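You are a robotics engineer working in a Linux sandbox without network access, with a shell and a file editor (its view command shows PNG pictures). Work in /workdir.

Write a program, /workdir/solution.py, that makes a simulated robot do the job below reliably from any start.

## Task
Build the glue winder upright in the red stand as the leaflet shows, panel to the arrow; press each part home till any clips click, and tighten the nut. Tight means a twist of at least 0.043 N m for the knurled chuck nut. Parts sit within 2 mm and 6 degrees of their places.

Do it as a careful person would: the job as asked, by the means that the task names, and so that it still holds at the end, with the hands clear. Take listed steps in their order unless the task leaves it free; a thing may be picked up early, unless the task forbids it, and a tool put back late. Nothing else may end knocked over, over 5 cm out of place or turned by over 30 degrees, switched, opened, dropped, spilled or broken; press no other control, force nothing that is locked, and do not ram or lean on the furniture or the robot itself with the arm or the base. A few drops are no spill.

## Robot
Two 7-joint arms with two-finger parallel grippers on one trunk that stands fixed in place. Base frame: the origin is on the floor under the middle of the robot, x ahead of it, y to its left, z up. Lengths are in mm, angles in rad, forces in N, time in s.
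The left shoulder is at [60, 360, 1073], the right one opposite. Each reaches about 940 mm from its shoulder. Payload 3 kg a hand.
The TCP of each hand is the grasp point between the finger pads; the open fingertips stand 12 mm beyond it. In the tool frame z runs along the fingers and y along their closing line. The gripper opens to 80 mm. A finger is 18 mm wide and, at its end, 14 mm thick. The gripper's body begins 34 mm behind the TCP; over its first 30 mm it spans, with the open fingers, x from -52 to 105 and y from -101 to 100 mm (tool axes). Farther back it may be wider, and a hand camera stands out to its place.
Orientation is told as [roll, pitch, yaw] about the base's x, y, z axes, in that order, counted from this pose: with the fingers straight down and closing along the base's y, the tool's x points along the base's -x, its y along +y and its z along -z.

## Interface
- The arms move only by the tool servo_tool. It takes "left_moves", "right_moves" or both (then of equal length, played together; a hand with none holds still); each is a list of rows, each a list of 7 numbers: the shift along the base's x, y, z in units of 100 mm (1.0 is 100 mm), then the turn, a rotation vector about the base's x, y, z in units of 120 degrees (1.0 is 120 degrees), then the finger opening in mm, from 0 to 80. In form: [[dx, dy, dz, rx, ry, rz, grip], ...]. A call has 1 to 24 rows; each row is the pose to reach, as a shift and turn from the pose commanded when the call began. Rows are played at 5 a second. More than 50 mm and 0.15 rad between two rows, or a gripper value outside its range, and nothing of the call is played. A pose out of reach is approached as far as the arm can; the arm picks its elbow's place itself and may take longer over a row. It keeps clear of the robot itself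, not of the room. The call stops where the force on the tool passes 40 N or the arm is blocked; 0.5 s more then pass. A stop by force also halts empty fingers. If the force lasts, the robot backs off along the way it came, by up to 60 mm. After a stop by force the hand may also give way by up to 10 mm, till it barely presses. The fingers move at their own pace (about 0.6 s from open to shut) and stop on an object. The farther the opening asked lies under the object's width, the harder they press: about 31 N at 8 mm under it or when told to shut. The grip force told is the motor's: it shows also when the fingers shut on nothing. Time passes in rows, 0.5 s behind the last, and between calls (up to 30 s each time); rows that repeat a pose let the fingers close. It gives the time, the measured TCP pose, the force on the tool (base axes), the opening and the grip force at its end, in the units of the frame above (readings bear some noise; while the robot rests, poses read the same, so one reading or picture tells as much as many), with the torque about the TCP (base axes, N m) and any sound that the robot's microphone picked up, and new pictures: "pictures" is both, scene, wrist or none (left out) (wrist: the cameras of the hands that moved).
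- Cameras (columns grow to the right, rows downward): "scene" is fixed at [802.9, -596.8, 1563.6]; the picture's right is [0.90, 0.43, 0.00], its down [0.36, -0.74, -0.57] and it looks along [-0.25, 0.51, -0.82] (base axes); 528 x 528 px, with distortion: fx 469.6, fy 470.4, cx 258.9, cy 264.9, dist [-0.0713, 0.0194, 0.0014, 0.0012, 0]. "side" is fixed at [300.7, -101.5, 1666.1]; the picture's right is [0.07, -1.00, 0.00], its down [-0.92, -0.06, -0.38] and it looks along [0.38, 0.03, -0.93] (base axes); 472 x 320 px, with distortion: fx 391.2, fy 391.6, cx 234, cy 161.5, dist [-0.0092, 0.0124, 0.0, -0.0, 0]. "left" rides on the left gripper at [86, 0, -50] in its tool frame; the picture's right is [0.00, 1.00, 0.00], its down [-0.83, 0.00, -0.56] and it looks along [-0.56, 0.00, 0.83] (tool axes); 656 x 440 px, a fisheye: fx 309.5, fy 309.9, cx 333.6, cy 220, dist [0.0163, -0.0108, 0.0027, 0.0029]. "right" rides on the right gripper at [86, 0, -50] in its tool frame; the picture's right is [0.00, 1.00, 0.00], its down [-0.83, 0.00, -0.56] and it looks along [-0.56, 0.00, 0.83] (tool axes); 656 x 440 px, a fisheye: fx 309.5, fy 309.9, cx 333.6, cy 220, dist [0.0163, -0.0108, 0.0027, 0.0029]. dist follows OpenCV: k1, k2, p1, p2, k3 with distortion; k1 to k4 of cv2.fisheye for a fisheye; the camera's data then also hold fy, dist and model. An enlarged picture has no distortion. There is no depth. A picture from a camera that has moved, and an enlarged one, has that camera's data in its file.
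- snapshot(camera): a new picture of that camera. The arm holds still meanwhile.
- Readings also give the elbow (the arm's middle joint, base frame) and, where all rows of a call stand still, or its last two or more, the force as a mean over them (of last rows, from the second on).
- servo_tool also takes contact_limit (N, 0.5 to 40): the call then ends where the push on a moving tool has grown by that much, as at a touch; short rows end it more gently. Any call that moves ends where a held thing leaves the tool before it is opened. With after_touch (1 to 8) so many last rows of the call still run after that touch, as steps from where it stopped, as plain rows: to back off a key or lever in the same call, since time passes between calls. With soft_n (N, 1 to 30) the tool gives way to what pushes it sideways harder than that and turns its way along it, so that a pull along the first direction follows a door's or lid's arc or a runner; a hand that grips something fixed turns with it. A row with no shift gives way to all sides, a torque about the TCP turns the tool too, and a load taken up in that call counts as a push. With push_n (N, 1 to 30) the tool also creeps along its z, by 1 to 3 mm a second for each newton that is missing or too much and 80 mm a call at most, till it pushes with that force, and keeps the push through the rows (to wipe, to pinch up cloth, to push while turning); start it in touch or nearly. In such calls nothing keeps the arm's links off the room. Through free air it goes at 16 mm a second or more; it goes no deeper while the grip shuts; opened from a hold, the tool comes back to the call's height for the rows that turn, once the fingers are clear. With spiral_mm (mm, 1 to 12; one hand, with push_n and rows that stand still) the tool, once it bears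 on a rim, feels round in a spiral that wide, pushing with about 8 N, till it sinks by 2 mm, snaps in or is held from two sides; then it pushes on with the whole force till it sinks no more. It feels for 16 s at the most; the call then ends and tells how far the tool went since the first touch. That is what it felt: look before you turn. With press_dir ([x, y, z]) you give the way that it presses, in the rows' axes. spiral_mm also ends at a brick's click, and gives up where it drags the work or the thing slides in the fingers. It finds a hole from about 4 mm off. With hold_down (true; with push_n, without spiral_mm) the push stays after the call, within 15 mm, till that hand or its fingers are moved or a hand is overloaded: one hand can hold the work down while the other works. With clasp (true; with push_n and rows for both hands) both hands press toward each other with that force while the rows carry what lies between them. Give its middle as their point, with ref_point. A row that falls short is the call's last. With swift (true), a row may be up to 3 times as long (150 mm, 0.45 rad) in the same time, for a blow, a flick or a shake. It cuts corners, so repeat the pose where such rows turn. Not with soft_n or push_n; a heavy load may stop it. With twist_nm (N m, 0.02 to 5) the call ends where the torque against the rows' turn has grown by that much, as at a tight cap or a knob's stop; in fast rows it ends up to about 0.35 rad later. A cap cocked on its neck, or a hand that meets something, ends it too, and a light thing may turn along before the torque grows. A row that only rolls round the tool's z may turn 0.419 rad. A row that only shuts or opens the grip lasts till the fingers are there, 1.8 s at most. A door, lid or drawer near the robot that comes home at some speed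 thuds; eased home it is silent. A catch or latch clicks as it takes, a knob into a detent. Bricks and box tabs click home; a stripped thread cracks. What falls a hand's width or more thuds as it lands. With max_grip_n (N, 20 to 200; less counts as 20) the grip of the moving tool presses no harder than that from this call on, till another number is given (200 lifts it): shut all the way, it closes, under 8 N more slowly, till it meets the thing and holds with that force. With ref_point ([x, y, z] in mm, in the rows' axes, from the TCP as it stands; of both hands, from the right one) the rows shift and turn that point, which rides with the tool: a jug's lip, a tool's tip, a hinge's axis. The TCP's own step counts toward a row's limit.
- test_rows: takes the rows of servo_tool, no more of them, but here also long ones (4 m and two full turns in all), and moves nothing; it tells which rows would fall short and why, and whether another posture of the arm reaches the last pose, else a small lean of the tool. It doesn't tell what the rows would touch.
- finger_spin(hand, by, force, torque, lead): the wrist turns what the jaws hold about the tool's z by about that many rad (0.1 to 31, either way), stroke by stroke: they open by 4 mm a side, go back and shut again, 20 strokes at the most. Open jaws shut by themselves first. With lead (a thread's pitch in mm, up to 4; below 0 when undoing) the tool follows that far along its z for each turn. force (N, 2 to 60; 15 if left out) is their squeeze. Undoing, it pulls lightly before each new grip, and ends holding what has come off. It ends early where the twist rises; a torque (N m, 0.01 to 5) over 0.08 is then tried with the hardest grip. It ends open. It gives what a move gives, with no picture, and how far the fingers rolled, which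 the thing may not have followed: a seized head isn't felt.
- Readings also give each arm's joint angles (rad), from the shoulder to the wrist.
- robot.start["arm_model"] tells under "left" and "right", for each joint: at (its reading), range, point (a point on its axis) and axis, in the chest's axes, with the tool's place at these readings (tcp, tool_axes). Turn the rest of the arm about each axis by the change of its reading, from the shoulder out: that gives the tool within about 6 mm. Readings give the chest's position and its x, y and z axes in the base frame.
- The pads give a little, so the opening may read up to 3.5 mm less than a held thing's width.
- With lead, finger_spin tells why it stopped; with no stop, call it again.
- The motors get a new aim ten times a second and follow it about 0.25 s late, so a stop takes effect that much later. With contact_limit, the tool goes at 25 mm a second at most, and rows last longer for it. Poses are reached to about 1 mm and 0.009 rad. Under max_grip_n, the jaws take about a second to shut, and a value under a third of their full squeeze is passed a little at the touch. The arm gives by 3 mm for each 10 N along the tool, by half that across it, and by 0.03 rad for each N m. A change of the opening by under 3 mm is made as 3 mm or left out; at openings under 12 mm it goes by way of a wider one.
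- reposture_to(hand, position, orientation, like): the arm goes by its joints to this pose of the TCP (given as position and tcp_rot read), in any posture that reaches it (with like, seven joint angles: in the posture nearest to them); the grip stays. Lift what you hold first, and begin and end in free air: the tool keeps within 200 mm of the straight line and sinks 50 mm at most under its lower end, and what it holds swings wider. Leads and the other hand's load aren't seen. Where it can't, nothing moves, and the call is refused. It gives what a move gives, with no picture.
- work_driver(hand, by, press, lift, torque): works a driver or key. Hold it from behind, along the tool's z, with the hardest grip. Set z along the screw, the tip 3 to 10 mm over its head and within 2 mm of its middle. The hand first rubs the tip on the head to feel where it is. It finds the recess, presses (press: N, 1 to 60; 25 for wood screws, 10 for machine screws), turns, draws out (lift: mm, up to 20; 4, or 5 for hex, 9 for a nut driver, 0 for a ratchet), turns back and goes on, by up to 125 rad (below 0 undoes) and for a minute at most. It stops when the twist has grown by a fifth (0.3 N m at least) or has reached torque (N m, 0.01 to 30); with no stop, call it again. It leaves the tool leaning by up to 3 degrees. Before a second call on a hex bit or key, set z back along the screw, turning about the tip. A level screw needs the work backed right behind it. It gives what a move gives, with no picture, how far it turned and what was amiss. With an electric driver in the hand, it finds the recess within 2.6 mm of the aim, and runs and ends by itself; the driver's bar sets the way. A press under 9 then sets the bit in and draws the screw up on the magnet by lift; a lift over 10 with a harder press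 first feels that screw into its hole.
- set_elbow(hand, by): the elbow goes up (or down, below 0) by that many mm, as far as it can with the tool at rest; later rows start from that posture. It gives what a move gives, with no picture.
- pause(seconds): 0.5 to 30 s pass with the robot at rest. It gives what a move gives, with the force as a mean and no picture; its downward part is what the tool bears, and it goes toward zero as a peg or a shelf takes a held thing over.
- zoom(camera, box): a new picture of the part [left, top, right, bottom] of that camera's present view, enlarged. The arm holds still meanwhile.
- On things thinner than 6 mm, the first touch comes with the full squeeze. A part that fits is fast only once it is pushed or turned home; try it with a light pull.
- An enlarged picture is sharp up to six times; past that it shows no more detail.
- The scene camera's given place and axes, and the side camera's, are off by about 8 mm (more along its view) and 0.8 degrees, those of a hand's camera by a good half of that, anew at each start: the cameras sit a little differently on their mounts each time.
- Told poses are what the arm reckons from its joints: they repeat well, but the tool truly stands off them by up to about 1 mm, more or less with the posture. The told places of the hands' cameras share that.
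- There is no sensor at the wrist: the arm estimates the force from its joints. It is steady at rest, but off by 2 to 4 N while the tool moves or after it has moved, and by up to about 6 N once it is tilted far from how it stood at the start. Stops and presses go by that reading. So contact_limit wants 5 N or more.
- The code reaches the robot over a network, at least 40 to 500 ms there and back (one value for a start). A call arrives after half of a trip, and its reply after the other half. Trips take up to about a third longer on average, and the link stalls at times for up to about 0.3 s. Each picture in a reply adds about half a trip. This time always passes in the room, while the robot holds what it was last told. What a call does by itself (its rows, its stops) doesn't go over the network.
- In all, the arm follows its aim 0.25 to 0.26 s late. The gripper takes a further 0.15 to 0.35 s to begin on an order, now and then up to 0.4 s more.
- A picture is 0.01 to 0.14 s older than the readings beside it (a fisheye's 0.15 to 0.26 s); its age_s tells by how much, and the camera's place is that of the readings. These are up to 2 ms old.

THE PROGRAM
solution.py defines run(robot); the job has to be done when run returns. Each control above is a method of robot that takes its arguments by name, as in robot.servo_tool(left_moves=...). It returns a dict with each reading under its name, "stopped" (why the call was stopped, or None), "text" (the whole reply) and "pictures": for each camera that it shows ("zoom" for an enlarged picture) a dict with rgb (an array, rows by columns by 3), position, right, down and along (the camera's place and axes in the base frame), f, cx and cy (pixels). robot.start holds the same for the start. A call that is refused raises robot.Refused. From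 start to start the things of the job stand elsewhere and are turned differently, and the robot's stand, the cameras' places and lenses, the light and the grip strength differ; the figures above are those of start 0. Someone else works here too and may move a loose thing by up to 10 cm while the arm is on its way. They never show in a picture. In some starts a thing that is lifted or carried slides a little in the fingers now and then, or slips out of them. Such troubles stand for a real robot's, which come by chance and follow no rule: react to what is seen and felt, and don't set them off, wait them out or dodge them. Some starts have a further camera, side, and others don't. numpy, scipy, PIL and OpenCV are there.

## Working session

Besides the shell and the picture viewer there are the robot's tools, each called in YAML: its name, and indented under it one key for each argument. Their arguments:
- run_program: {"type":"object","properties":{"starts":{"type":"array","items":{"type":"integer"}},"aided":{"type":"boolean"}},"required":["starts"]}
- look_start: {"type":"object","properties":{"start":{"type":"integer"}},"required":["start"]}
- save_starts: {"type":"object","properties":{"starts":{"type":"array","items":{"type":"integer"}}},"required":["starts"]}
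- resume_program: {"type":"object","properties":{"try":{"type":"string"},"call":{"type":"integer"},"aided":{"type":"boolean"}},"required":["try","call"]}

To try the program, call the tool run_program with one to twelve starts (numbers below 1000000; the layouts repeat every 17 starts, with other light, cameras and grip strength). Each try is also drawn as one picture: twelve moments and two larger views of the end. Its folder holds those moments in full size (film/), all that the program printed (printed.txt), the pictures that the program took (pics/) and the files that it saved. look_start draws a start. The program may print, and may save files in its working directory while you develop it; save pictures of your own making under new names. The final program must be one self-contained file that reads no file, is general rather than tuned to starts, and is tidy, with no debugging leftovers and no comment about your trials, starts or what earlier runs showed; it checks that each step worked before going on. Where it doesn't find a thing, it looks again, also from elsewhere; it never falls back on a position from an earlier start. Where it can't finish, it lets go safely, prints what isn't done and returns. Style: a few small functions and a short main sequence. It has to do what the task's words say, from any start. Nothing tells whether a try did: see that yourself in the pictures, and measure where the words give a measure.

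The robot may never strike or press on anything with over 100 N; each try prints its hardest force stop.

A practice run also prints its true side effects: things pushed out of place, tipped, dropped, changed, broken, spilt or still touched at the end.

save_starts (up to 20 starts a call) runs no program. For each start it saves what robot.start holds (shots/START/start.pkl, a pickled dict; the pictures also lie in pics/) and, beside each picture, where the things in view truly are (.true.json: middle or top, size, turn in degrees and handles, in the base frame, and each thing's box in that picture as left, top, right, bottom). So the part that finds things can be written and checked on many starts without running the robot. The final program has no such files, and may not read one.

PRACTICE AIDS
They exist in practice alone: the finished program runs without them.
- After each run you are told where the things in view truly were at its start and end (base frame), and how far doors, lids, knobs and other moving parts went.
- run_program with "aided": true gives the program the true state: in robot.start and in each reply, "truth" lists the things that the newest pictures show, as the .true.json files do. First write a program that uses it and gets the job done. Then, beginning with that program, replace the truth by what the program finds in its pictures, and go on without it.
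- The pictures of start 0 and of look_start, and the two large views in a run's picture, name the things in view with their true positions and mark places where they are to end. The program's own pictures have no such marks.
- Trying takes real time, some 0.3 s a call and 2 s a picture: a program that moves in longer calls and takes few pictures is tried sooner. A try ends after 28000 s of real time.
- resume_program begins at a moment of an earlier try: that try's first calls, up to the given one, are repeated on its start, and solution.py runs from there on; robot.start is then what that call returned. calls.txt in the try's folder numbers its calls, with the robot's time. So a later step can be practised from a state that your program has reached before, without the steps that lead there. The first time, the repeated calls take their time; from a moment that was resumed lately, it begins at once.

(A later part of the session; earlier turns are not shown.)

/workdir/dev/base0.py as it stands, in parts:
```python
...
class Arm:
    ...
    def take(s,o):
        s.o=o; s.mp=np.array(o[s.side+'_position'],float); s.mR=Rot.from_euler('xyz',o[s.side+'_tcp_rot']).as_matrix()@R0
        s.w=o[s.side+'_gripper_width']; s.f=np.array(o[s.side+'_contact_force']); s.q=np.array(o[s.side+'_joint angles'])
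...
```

View /workdir/pics/m.png

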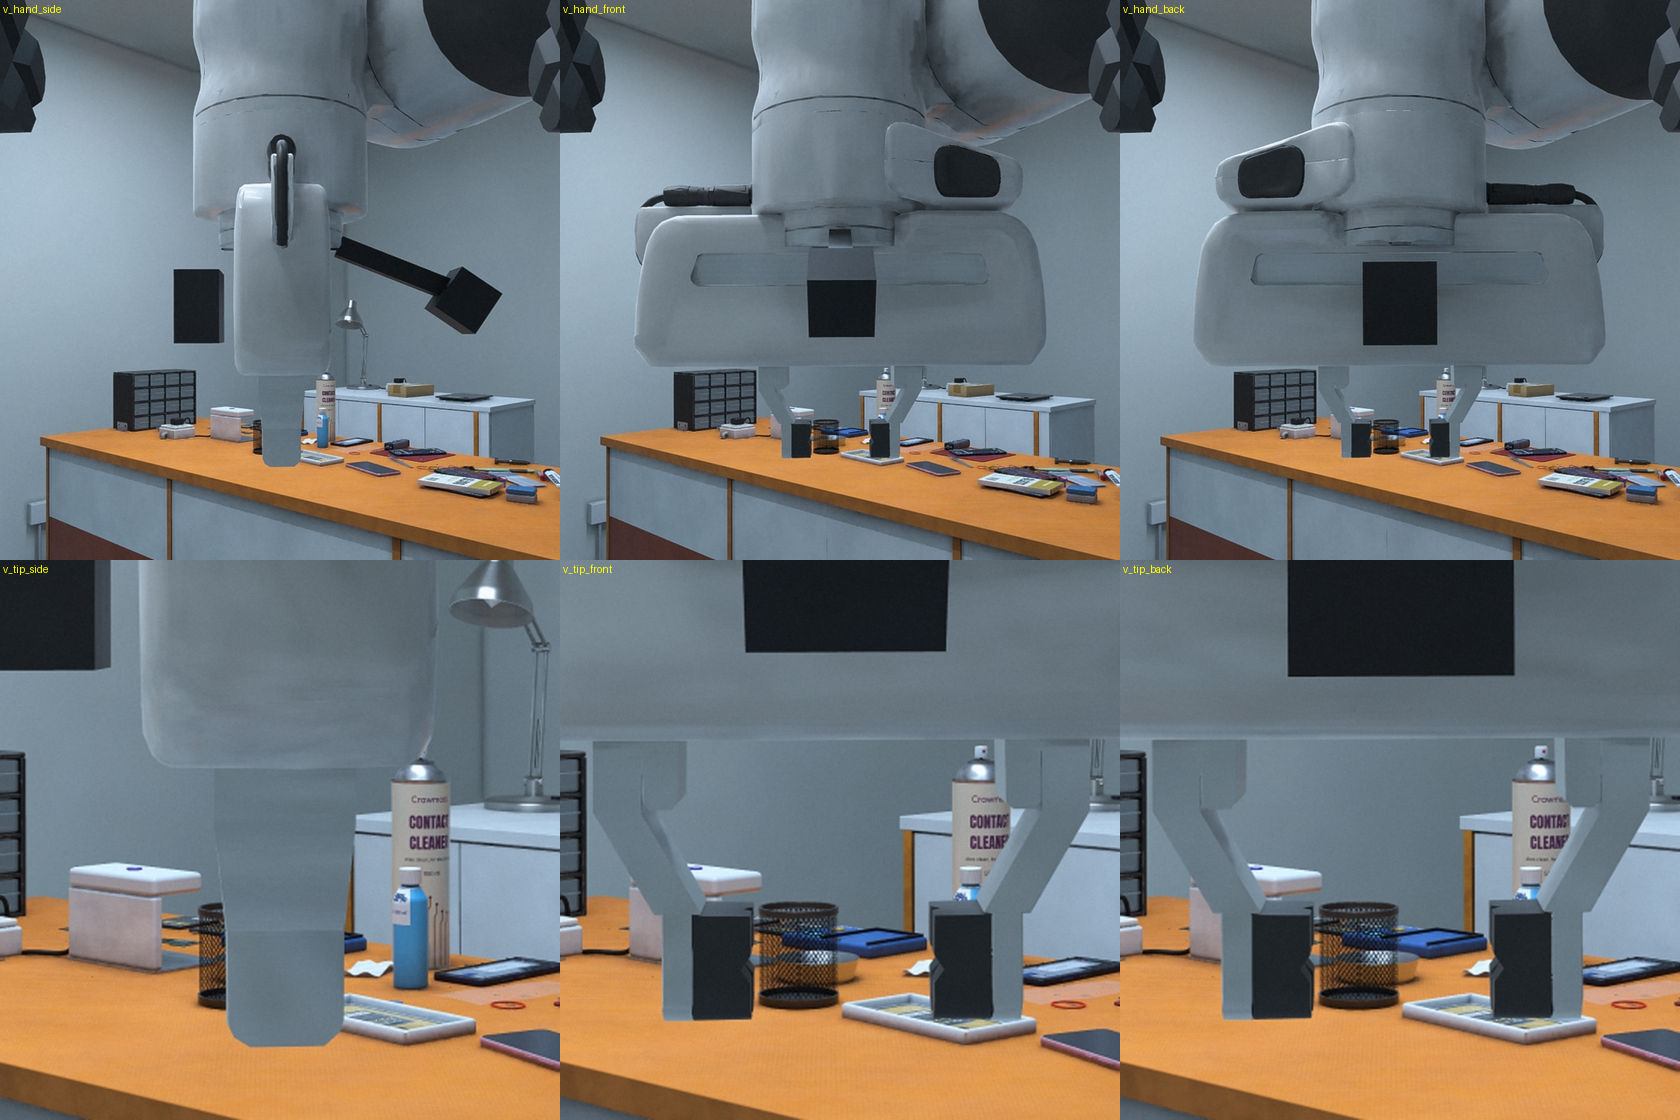

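View /workdir/pics/m2.png

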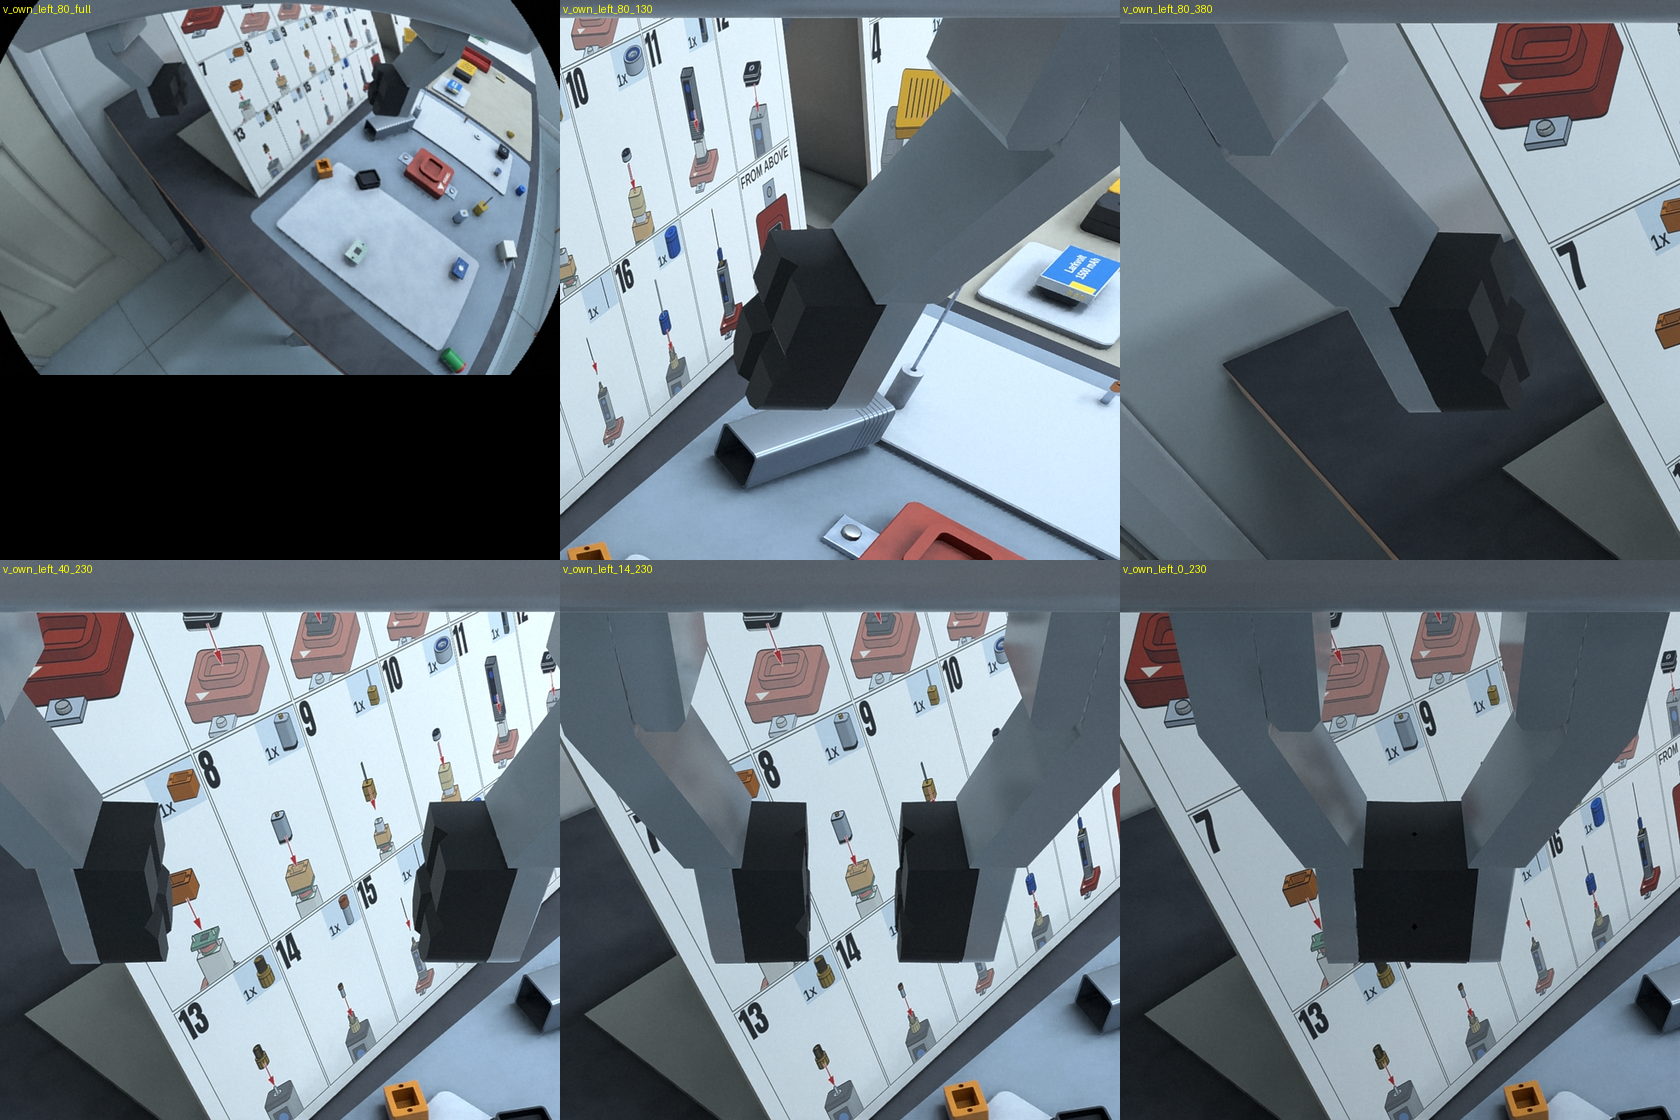

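```bash
mkdir -p /workdir/src; cd /workdir; cat > src/a_head.py <<'E'
"""Builds the glue winder in the red stand, part by part, as its leaflet shows.

Every part has a small 3D model. Its pose is found by fitting the model's edges to enlarged pictures of the
hand cameras. One hand carries a part, the other one looks on, and each step is checked before the next begins.
Lengths are in mm, forces in N, and poses are 4 x 4 matrices in the base frame.
"""
import itertools
from dataclasses import dataclass, field

import cv2
import numpy as np
from scipy.spatial.transform import Rotation

X, Y, Z = np.eye(3)


class Trouble(Exception):
    """A step did not work."""


# ---------------------------------------------------------------- poses

def pose(at=(0, 0, 0), rot=np.eye(3)):
    matrix = np.eye(4)
    matrix[:3, :3], matrix[:3, 3] = rot, at
    return matrix


def shift(x=0.0, y=0.0, z=0.0):
    return pose((x, y, z))


def turn(axis, degrees):
    return pose(rot=Rotation.from_rotvec(np.radians(degrees) * np.asarray(axis, float)).as_matrix())


def nudge(step):
    """The pose for a shift and a rotation vector, six numbers in all."""
    return pose(step[:3], Rotation.from_rotvec(step[3:]).as_matrix())


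def inverse(p):
    return pose(-p[:3, :3].T @ p[:3, 3], p[:3, :3].T)


def apply(p, points):
    return np.asarray(points, float) @ p[:3, :3].T + p[:3, 3]


def unit(v):
    v = np.asarray(v, float)
    return v / (np.linalg.norm(v, axis=-1, keepdims=True) + 1e-12)


def rotvec(a, b):
    """The rotation vector that turns pose a into pose b, in the base's axes."""
    return Rotation.from_matrix(b[:3, :3] @ a[:3, :3].T).as_rotvec()


def angle(a, b):
    return np.degrees(np.linalg.norm(rotvec(a, b)))


def distance(a, b):
    return np.linalg.norm(a[:3, 3] - b[:3, 3])


def heading(v):
    return np.degrees(np.arctan2(v[1], v[0]))


E
cat > src/b_shape.py <<'E'
# ---------------------------------------------------------------- shapes

def outline(z, a, b=None, r=None):
    """28 points round a rounded rectangle a x b at height z, or round a circle of diameter a."""
    b, r = (a, a / 2) if b is None else (b, r)
    arc = np.radians(np.arange(4)[:, None] * 90 + np.linspace(0, 90, 7)).ravel()
    corner = np.repeat([[1, 1], [-1, 1], [-1, -1], [1, -1]], 7, axis=0) * (a / 2 - r, b / 2 - r)
    return np.c_[corner + r * np.c_[np.cos(arc), np.sin(arc)], np.full(28, float(z))]


def solid(*profile, at=np.eye(4)):
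    """A skin over outlines, listed from the bottom's middle outward and up; a word sets the colour from there on."""
    rings, colours, colour = [], [], None
    for item in profile:
        if isinstance(item, str):
            colour = item
        else:
            rings.append(apply(at, outline(*item) if isinstance(item, tuple) else item))
            colours.append(colour)
    return np.array(rings), colours[1:]


class Shape:
    """Triangles of some solids, and points on all edges that can show as a crease, a colour's border or an outline."""

    def __init__(self, *solids, spacing=1.0):
        triangles, self.colours, edges = [], [], []
        for rings, colours in solids:
            ahead = np.roll(rings, -1, axis=1)
            normals = unit(np.cross(ahead[1:] - rings[:-1], rings[1:] - ahead[:-1]))
            for i, colour in enumerate(colours):
                for corners in ((rings[i], ahead[i], ahead[i + 1]), (rings[i], ahead[i + 1], rings[i + 1])):
                    band = np.stack(corners, axis=1)
                    band = band[np.linalg.norm(np.cross(band[:, 1] - band[:, 0], band[:, 2] - band[:, 0]), axis=1) > 1e-6]
                    triangles.append(band)
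                    self.colours += [colour] * len(band)
                real = np.flatnonzero(np.linalg.norm(normals[i], axis=1) > 0.5)
                edges += [(rings[i, k], rings[i + 1, k], normals[i, j], normals[i, k], False)
                          for j, k in zip(np.roll(real, 1), real)]
            for i in range(len(rings)):
                below, above = max(i - 1, 0), min(i, len(colours) - 1)
                border = below == above or colours[below] != colours[above]
                edges += [(p, q, m, n, border) for p, q, m, n in zip(rings[i], ahead[i], normals[below], normals[above])]
        self.triangles, self.colours = np.concatenate(triangles), np.array(self.colours)
        self.low, self.high = self.triangles.min(axis=(0, 1)), self.triangles.max(axis=(0, 1))
        self.middle, self.radius = (self.low + self.high) / 2, np.linalg.norm(self.high - self.low) / 2
        self._sample([e for e in edges if np.linalg.norm(e[1] - e[0]) > 1e-3], spacing)

    def _sample(self, edges, spacing):
        start, end, first, second, border = map(np.array, zip(*edges))
        length = np.linalg.norm(end - start, axis=1)
        count = np.ceil(length / spacing).astype(int)
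        edge = np.repeat(np.arange(len(count)), count)
        share = (np.arange(len(edge)) - np.repeat(np.cumsum(count) - count, count) + 0.5) / count[edge]
        self.points = start[edge] + share[:, None] * (end - start)[edge]
        self.tangents, self.lengths = unit(end - start)[edge], (length / count)[edge]
        self.sides = np.stack([first[edge], second[edge]])
        self.marked = (border | (np.sum(first * second, axis=1) < 0.6))[edge]

    def first_hits(self, eye, rays):
        """How far along each ray from the eye the shape is met, in ray lengths, and on which triangle."""
        corners = self.triangles - eye
        walls = np.cross(corners[:, [2, 0, 1]], corners[:, [1, 2, 0]])
        volume = np.sum(walls[:, 0] * corners[:, 0], axis=1)
        facing = np.flatnonzero(volume > 1e-6)
        if not len(facing):
            return np.full(len(rays), np.inf), np.zeros(len(rays), int)
        shares = [rays @ (walls[facing, k] / volume[facing, None]).T for k in range(3)]
        nearness = np.where((shares[0] >= 0) & (shares[1] >= 0) & (shares[2] >= 0), sum(shares), 0)
        return 1 / np.maximum(nearness.max(axis=1), 1e-9), facing[nearness.argmax(axis=1)]

    def edges_from(self, eye):
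        """The numbers of the edge points that show from the eye, and which of them lie on an outline."""
        facing = np.sum(self.sides * (eye - self.points), axis=2) > 0
        rim = facing[0] != facing[1]
        chosen = np.flatnonzero(rim | (self.marked & facing[0]))
        chosen = chosen[~self.hides(eye, self.points[chosen])]
        return chosen, rim[chosen]

    def hides(self, eye, points):
        rays = points - eye
        return (1 - self.first_hits(eye, rays)[0]) * np.linalg.norm(rays, axis=1) > 0.25


E
cat > dev/fitdims.py <<'E'
# offline: joint fit of dimensions, poses and camera mounts
import pickle, sys, time
exec(open('/workdir/src/a_head.py').read()); exec(open('/workdir/src/b_shape.py').read())
np.set_printoptions(precision=3,suppress=True,linewidth=170)
def camT(z):
    R=np.c_[z['right'],z['down'],z['along']]; u,_,v=np.linalg.svd(R); return pose(z['position'],u@v)
def feat(rgb):
    im=np.log(rgb.astype(np.float32)+25)
    return cv2.GaussianBlur(im,(0,0),1.0)
def proj(z,T,P):
    q=apply(inverse(T),P); return q[:,:2]/q[:,2:]*z['f']+(z['cx'],z['cy'])
def peaks(im,u,n,R,step=1.0,K=4):
    t=np.arange(-R-1,R+2)*step; tg=np.c_[-n[:,1],n[:,0]]; pr=0
    for s in (-2,0,2):
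        m=(u[:,None]+t[None,:,None]*n[:,None]+s*step*tg[:,None]).astype(np.float32)
        pr=pr+cv2.remap(im,m[...,0],m[...,1],cv2.INTER_LINEAR,borderMode=cv2.BORDER_REPLICATE)/3
    g=np.linalg.norm(pr[:,2:]-pr[:,:-2],axis=2)
    a,b,c=g[:,:-2],g[:,1:-1],g[:,2:]
    pk=np.where((b>=a)&(b>c),b,0); off=t[2:-2]+step*np.clip(0.5*(a-c)/np.minimum(a-2*b+c,-1e-9),-.5,.5)
    idx=np.argsort(-pk,axis=1)[:,:K]
    return np.take_along_axis(off,idx,1),np.take_along_axis(pk,idx,1)
def draw(z,T,sh,P,scale=1,img=None,col=(255,0,255)):
    im=z['rgb'].copy() if img is None else img
    if scale!=1 and img is None: im=cv2.resize(im,None,fx=scale,fy=scale,interpolation=cv2.INTER_CUBIC)
    ids,rim=sh.edges_from(apply(inverse(P),T[:3,3])); u=(proj(z,T,apply(P,sh.points[ids]))+.5)*scale-.5
    for p,r in zip(u,rim): cv2.circle(im,(int(p[0]*16),int(p[1]*16)),16,col if r else (255,255,0),-1,cv2.LINE_AA,4)
    return im
def sheet(ims,out,cols=3,size=560):
    ims=[cv2.resize(i,(size,size),interpolation=cv2.INTER_AREA) for i in ims]
    while len(ims)%cols: ims.append(np.zeros_like(ims[0]))
    cv2.imwrite(out,np.vstack([np.hstack(ims[i:i+cols]) for i in range(0,len(ims),cols)])[...,::-1])
E
cat > dev/tri.py <<'E'
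# feature based hand-eye for a run with textured views (offline only)
exec(open('/workdir/dev/fitdims.py').read())
V=pickle.load(open('/workdir/runs/006_start0/views.pkl','rb'))
for n,side,az,z,p,R in V:
    T=camT(z); print(n,side,az,(inverse(pose(p,R))@T)[:3,3],np.degrees(Rotation.from_matrix((inverse(pose(p,R))@T)[:3,:3]).as_euler('yxz')),z['f'])
E
python3 dev/tri.py
```

```text
tail piece left -70 [ 85.948   0.265 -50.957] [ -0.061 -34.175  89.895] 1824.0
tail piece left 0 [ 85.698  -0.424 -51.365] [  0.101 -34.161  89.938] 1844.6
tail piece left 70 [ 86.48   -0.464 -51.197] [  0.07  -34.266  90.   ] 1844.6
round cell left -70 [ 85.644   0.146 -51.037] [ -0.012 -34.129  89.903] 1934.5
round cell left 0 [ 85.949  -0.378 -51.291] [  0.082 -34.196  89.911] 1919.3
round cell left 70 [ 86.224  -0.309 -50.998] [  0.132 -34.304  90.043] 1952.6
green control board left -70 [ 85.491  -0.066 -51.127] [  0.053 -34.102  89.976] 2252.0
green control board left 0 [ 85.959  -0.395 -51.27 ] [  0.147 -34.114  90.045] 2252.0
green control board left 70 [ 86.223  -0.276 -51.398] [  0.145 -34.243  90.088] 2252.0
tool housing left 0 [ 85.612  -0.356 -51.157] [  0.102 -34.258  89.962] 1257.1
blue contact board right 0 [ 85.892   0.232 -50.153] [  0.147 -34.192  89.994] 2334.3
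blue contact board right 70 [ 85.928  -0.187 -50.176] [ -0.009 -34.324  89.998] 2305.0
drive motor right -70 [ 86.294   0.793 -50.58 ] [ -0.015 -34.134  89.946] 2391.4
drive motor right 0 [ 85.813   0.332 -50.204] [  0.101 -34.154  90.042] 2387.5
drive motor right 70 [ 85.759  -0.291 -50.265] [  0.042 -34.289  89.911] 2391.4
gearbox right -70 [ 86.5     0.949 -50.472] [ -0.015 -34.168  89.942] 1666.7
gearbox right 0 [ 85.971   0.401 -50.279] [  0.101 -34.176  90.   ] 1666.7
gearbox right 70 [ 86.043  -0.588 -50.393] [  0.146 -34.24   90.032] 1666.7
ball bearing right -70 [ 86.396   0.421 -50.287] [  0.058 -34.164  89.944] 2447.2
ball bearing right 0 [ 85.8     0.583 -50.048] [  0.1   -34.229  89.988] 2447.2
ball bearing right 70 [ 86.054  -0.18  -50.006] [  0.098 -34.326  90.036] 2447.2
winding rod right -70 [ 86.301   0.437 -50.002] [  0.057 -34.115  89.914] 1321.6
winding rod right 0 [ 85.832   0.399 -49.724] [ -0.018 -34.151  89.929] 1321.6
winding rod right 70 [ 85.68   -0.827 -49.859] [  0.091 -34.258  89.919] 1321.6
cell sleeve right -70 [ 86.19    0.246 -50.23 ] [ -0.032 -34.068  89.945] 1580.5
cell sleeve right 0 [ 85.8     0.444 -50.045] [  0.046 -34.236  89.913] 1580.5
cell sleeve right 70 [ 85.869  -0.252 -50.262] [  0.042 -34.231  90.022] 1596.0
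nose piece right -70 [ 86.248   0.301 -50.577] [  0.014 -34.104  89.872] 1861.0
nose piece right 0 [ 85.785   0.2   -50.067] [  0.017 -34.176  89.889] 1861.0
nose piece right 70 [ 85.855  -0.237 -50.371] [  0.084 -34.26   89.966] 1861.0
chuck body right -70 [ 86.574   0.298 -50.129] [ -0.024 -34.155  89.862] 2447.2
chuck body right 0 [ 85.91    0.322 -50.209] [  0.099 -34.213  89.967] 2447.2
chuck body right 70 [ 85.683  -0.034 -50.272] [  0.132 -34.204  89.985] 2447.2
knurled chuck nut right -70 [ 86.692   0.378 -50.186] [  0.057 -34.174  89.936] 2447.2
knurled chuck nut right 0 [ 85.705   0.2   -50.117] [  0.028 -34.175  89.919] 2447.2
knurled chuck nut right 70 [ 85.925  -0.104 -49.976] [  0.12  -34.295  90.021] 2447.2
stand right -70 [ 86.447   0.441 -50.521] [  0.027 -34.092  89.933] 876.1
stand right 0 [ 85.623   0.2   -49.99 ] [  0.125 -34.19   89.956] 875.6
stand right 70 [ 85.76   -0.08  -49.943] [  0.023 -34.272  89.886] 880.3
```

```bash
cd /workdir; cat > dev/specs.py <<'E'
def stand(p):
    return [solid('red',(0,p['a'],p['b'],p['r']),(p['h']-p['c'],p['a'],p['b'],p['r']),(p['h'],p['a']-2*p['c'],p['b']-2*p['c'],p['r']-p['c']),(p['h'],p['ra'],p['rb'],p['rr']),(p['H'],p['ra'],p['rb'],p['rr']),(p['H'],p['ia'],p['ib'],p['ir']),(p['f'],p['ia'],p['ib'],p['ir']),(p['f'],0))]
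def tail(p):
    return [solid('black',(0,0),(0,p['a'],p['b'],p['r']),(p['h']-p['c'],p['a'],p['b'],p['r']),(p['h'],p['a']-2*p['c'],p['b']-2*p['c'],p['r']-p['c']),(p['h'],p['sa'],p['sb'],p['sr']),(p['H']-p['c2'],p['sa'],p['sb'],p['sr']),(p['H'],p['sa']-2*p['c2'],p['sb']-2*p['c2'],p['sr']-p['c2']),(p['H'],p['ia'],p['ib'],p['ir']),(p['f'],p['ia'],p['ib'],p['ir']),(p['f'],0))]
def blue(p):
    return [solid('blue',(0,0),(0,p['a'],p['b'],p['r']),(p['h'],p['a'],p['b'],p['r']),(p['h'],p['d']),'steel',(p['h']+.7,p['d']*.6),(p['h']+.9,0))]
def hole(x,y,d,z0,z1): return solid('dark',(z1,d),(z0,d),at=shift(x,y))
def green(p):
    return [solid('green',(0,0),(0,p['a'],p['b'],p['r']),(p['h'],p['a'],p['b'],p['r']),(p['h'],p['ca'],p['ca'],0),'black',(p['H'],p['ca'],p['ca'],0),(p['H'],0)),hole(p['x'],p['y'],p['d'],0,p['h']),hole(-p['x'],-p['y'],p['d'],0,p['h'])]
def mount(p):
    return [solid('orange',(0,0),(0,p['a'],p['b'],p['r']),(p['h'],p['a'],p['b'],p['r']),(p['h'],p['ia'],p['ib'],p['ir']),(p['f'],p['ia'],p['ib'],p['ir']),(p['f'],0)),hole(p['x'],p['y'],p['d'],0,p['h']),hole(-p['x'],-p['y'],p['d'],0,p['h'])]
def sleeve(p):
    pin=lambda s: solid('white',(p['h'],p['pd']),(p['H']-p['t'],p['pd']),(p['H'],p['td']),(p['H'],0),at=shift(s*p['x'],s*p['y']))
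    return [solid('white',(0,p['d']),(0,p['a'],p['b'],p['r']),(p['h'],p['a'],p['b'],p['r']),(p['h'],p['d']),(0,p['d'])),pin(1),pin(-1)]
def cell(p):
    return [solid('green',(0,0),(0,p['d']),(p['g'],p['d']),'red',(p['h'],p['d']),(p['h'],p['n']),'steel',(p['H'],p['n']),(p['H'],0))]
def motor(p):
    return [solid('black',(0,0),(0,p['a'],p['b'],p['r']),(p['k'],p['a'],p['b'],p['r']),'steel',(p['h']-p['c'],p['a'],p['b'],p['r']),(p['h'],p['a']-2*p['c'],p['b']-2*p['c'],p['r']-p['c']),(p['h'],p['d']),'gold',(p['H'],p['d']),(p['H'],0))]
def gearbox(p):
    return [solid('gold',(0,0),(0,p['a'],p['b'],p['r']),(p['h'],p['a'],p['b'],p['r']),(p['h'],p['d']),'steel',(p['H']-p['t'],p['d']),(p['H'],p['td']),(p['H'],0))]
def bearing(p):
    return [solid('steel',(0,p['i']),(0,p['d']),(p['h']-p['c'],p['d']),(p['h'],p['d']-2*p['c']),(p['h'],p['o']),'blue',(p['h'],p['m']),'steel',(p['h'],p['i']),(0,p['i']))]
def housing(p):
    return [solid('grey',(0,p['ia'],p['ib'],p['ir']),(0,p['a'],p['b'],p['r']),(p['h'],p['a'],p['b'],p['r']),(p['h'],p['ia'],p['ib'],p['ir']),(0,p['ia'],p['ib'],p['ir']))]
def nose(p):
    return [solid('black',(0,0),(0,p['sa'],p['sb'],p['sr']),(p['h'],p['sa'],p['sb'],p['sr']),(p['h'],p['a'],p['b'],p['r']),(p['H']-p['c'],p['a'],p['b'],p['r']),(p['H'],p['a']-2*p['c'],p['b']-2*p['c'],p['r']-p['c']),(p['H'],p['w']),'steel',(p['H'],p['i']),'black',(0,p['i']))]
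def chuck(p):
    return [solid('gold',(0,p['i']),(0,p['d']),(p['h'],p['d']),(p['h'],p['t']),(p['H'],p['t']),(p['H'],p['j']),(0,p['i']))]
def collet(p):
    return [solid('steel',(0,0),(0,p['d']),(p['h'],p['d']),'copper',(p['h'],p['D']),(p['H'],p['D']),(p['H'],p['i']),(p['h'],p['i']))]
def rod(p):
    return [solid('steel',(0,0),(0,p['d']),(p['H']-p['t'],p['d']),(p['H'],p['td']),(p['H'],0))]
def nut(p):
    return [solid('blue',(0,p['j']),(0,p['d']),(p['H'],p['D']),(p['H'],p['c']),(p['H']-p['e'],p['i']),(0,p['i']))]
SPEC={
'stand':(stand,dict(a=70,b=70,r=5,h=13,c=.6,ra=44,rb=38,rr=9,H=18,ia=33,ib=27,ir=4,f=12)),
'tail':(tail,dict(a=32,b=26,r=4,h=6,c=.8,sa=28.6,sb=22.6,sr=2.5,c2=.5,H=14,ia=25.6,ib=19.6,ir=1.5,f=6)),
'blue':(blue,dict(a=25,b=19,r=.8,h=2.4,d=8)),
'green':(green,dict(a=27,b=19,r=.8,h=2.4,ca=8,H=3,x=10.5,y=-3,d=3)),
'mount':(mount,dict(a=27,b=19,r=1.2,h=14,ia=15.6,ib=12.6,ir=1,f=2,x=10.5,y=-3,d=3)),
'sleeve':(sleeve,dict(a=25,b=19,r=1,h=26,d=16.6,pd=2.4,H=42,t=2,td=.8,x=10.5,y=-3)),
'cell':(cell,dict(d=16,g=28,h=33,n=6,H=34)),
'motor':(motor,dict(a=15,b=12,r=3,k=2.5,h=20.5,c=.5,d=4,H=23)),
'gearbox':(gearbox,dict(a=19,b=15,r=3,h=17,d=3,H=43,t=1,td=1.5)),
'bearing':(bearing,dict(d=13,h=5,c=.3,o=10,m=6.5,i=4.4)),
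'housing':(housing,dict(a=32,b=26,r=4,h=90,ia=29,ib=23,ir=2.5)),
'nose':(nose,dict(a=32,b=26,r=4,h=6,H=11,c=.8,sa=28.6,sb=22.6,sr=2.5,w=9,i=4)),
'chuck':(chuck,dict(d=13,h=11,t=9,H=19,i=4.5,j=5)),
'collet':(collet,dict(d=4.5,h=9.5,D=6,H=13,i=3)),
'rod':(rod,dict(d=2.2,H=94,t=3,td=1.2)),
'nut':(nut,dict(d=16,D=16,H=16,c=5.5,e=1.2,i=3,j=9)),
}
LONG={'tail piece':'tail','blue contact board':'blue','round cell':'cell','green control board':'green','drive motor':'motor','gearbox':'gearbox','ball bearing':'bearing','winding rod':'rod','cell sleeve':'sleeve','motor mount':'mount','tool housing':'housing','nose piece':'nose','chuck body':'chuck','knurled chuck nut':'nut','collet':'collet','stand':'stand'}
E
cat > dev/tri.py <<'E'
exec(open('/workdir/dev/fitdims.py').read()); exec(open('/workdir/dev/specs.py').read())
import json
V=pickle.load(open('/workdir/runs/006_start0/views.pkl','rb'))
TR={}
for c in ['scene','side','left','right']:
    for t in json.load(open(f'shots/0/pics/000_{c}.true.json'))['things']: TR[LONG.get(t['name'])]=t
P={}
for n,t in TR.items():
    if n is None: continue
    sh=Shape(*SPEC[n][0](SPEC[n][1]))
    P[n]=pose(t['centre'])@turn(Z,t['yaw'])@turn(X,t['tilt'])@pose(-sh.middle)
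P['stand']=shift(650,-70,740)@turn(Z,-43)
ims=[]
for n,side,az,z,p,R in V:
    n=LONG[n]
    if az!=0: continue
    sh=Shape(*SPEC[n][0](SPEC[n][1]),spacing=.5)
    ims.append(draw(z,camT(z),sh,P[n])[::-1,::-1])
sheet(ims,'pics/m.png',4,400)
pickle.dump(P,open('dev/P0.pkl','wb'))
E
python3 dev/tri.py
```

```text
(no output)
```

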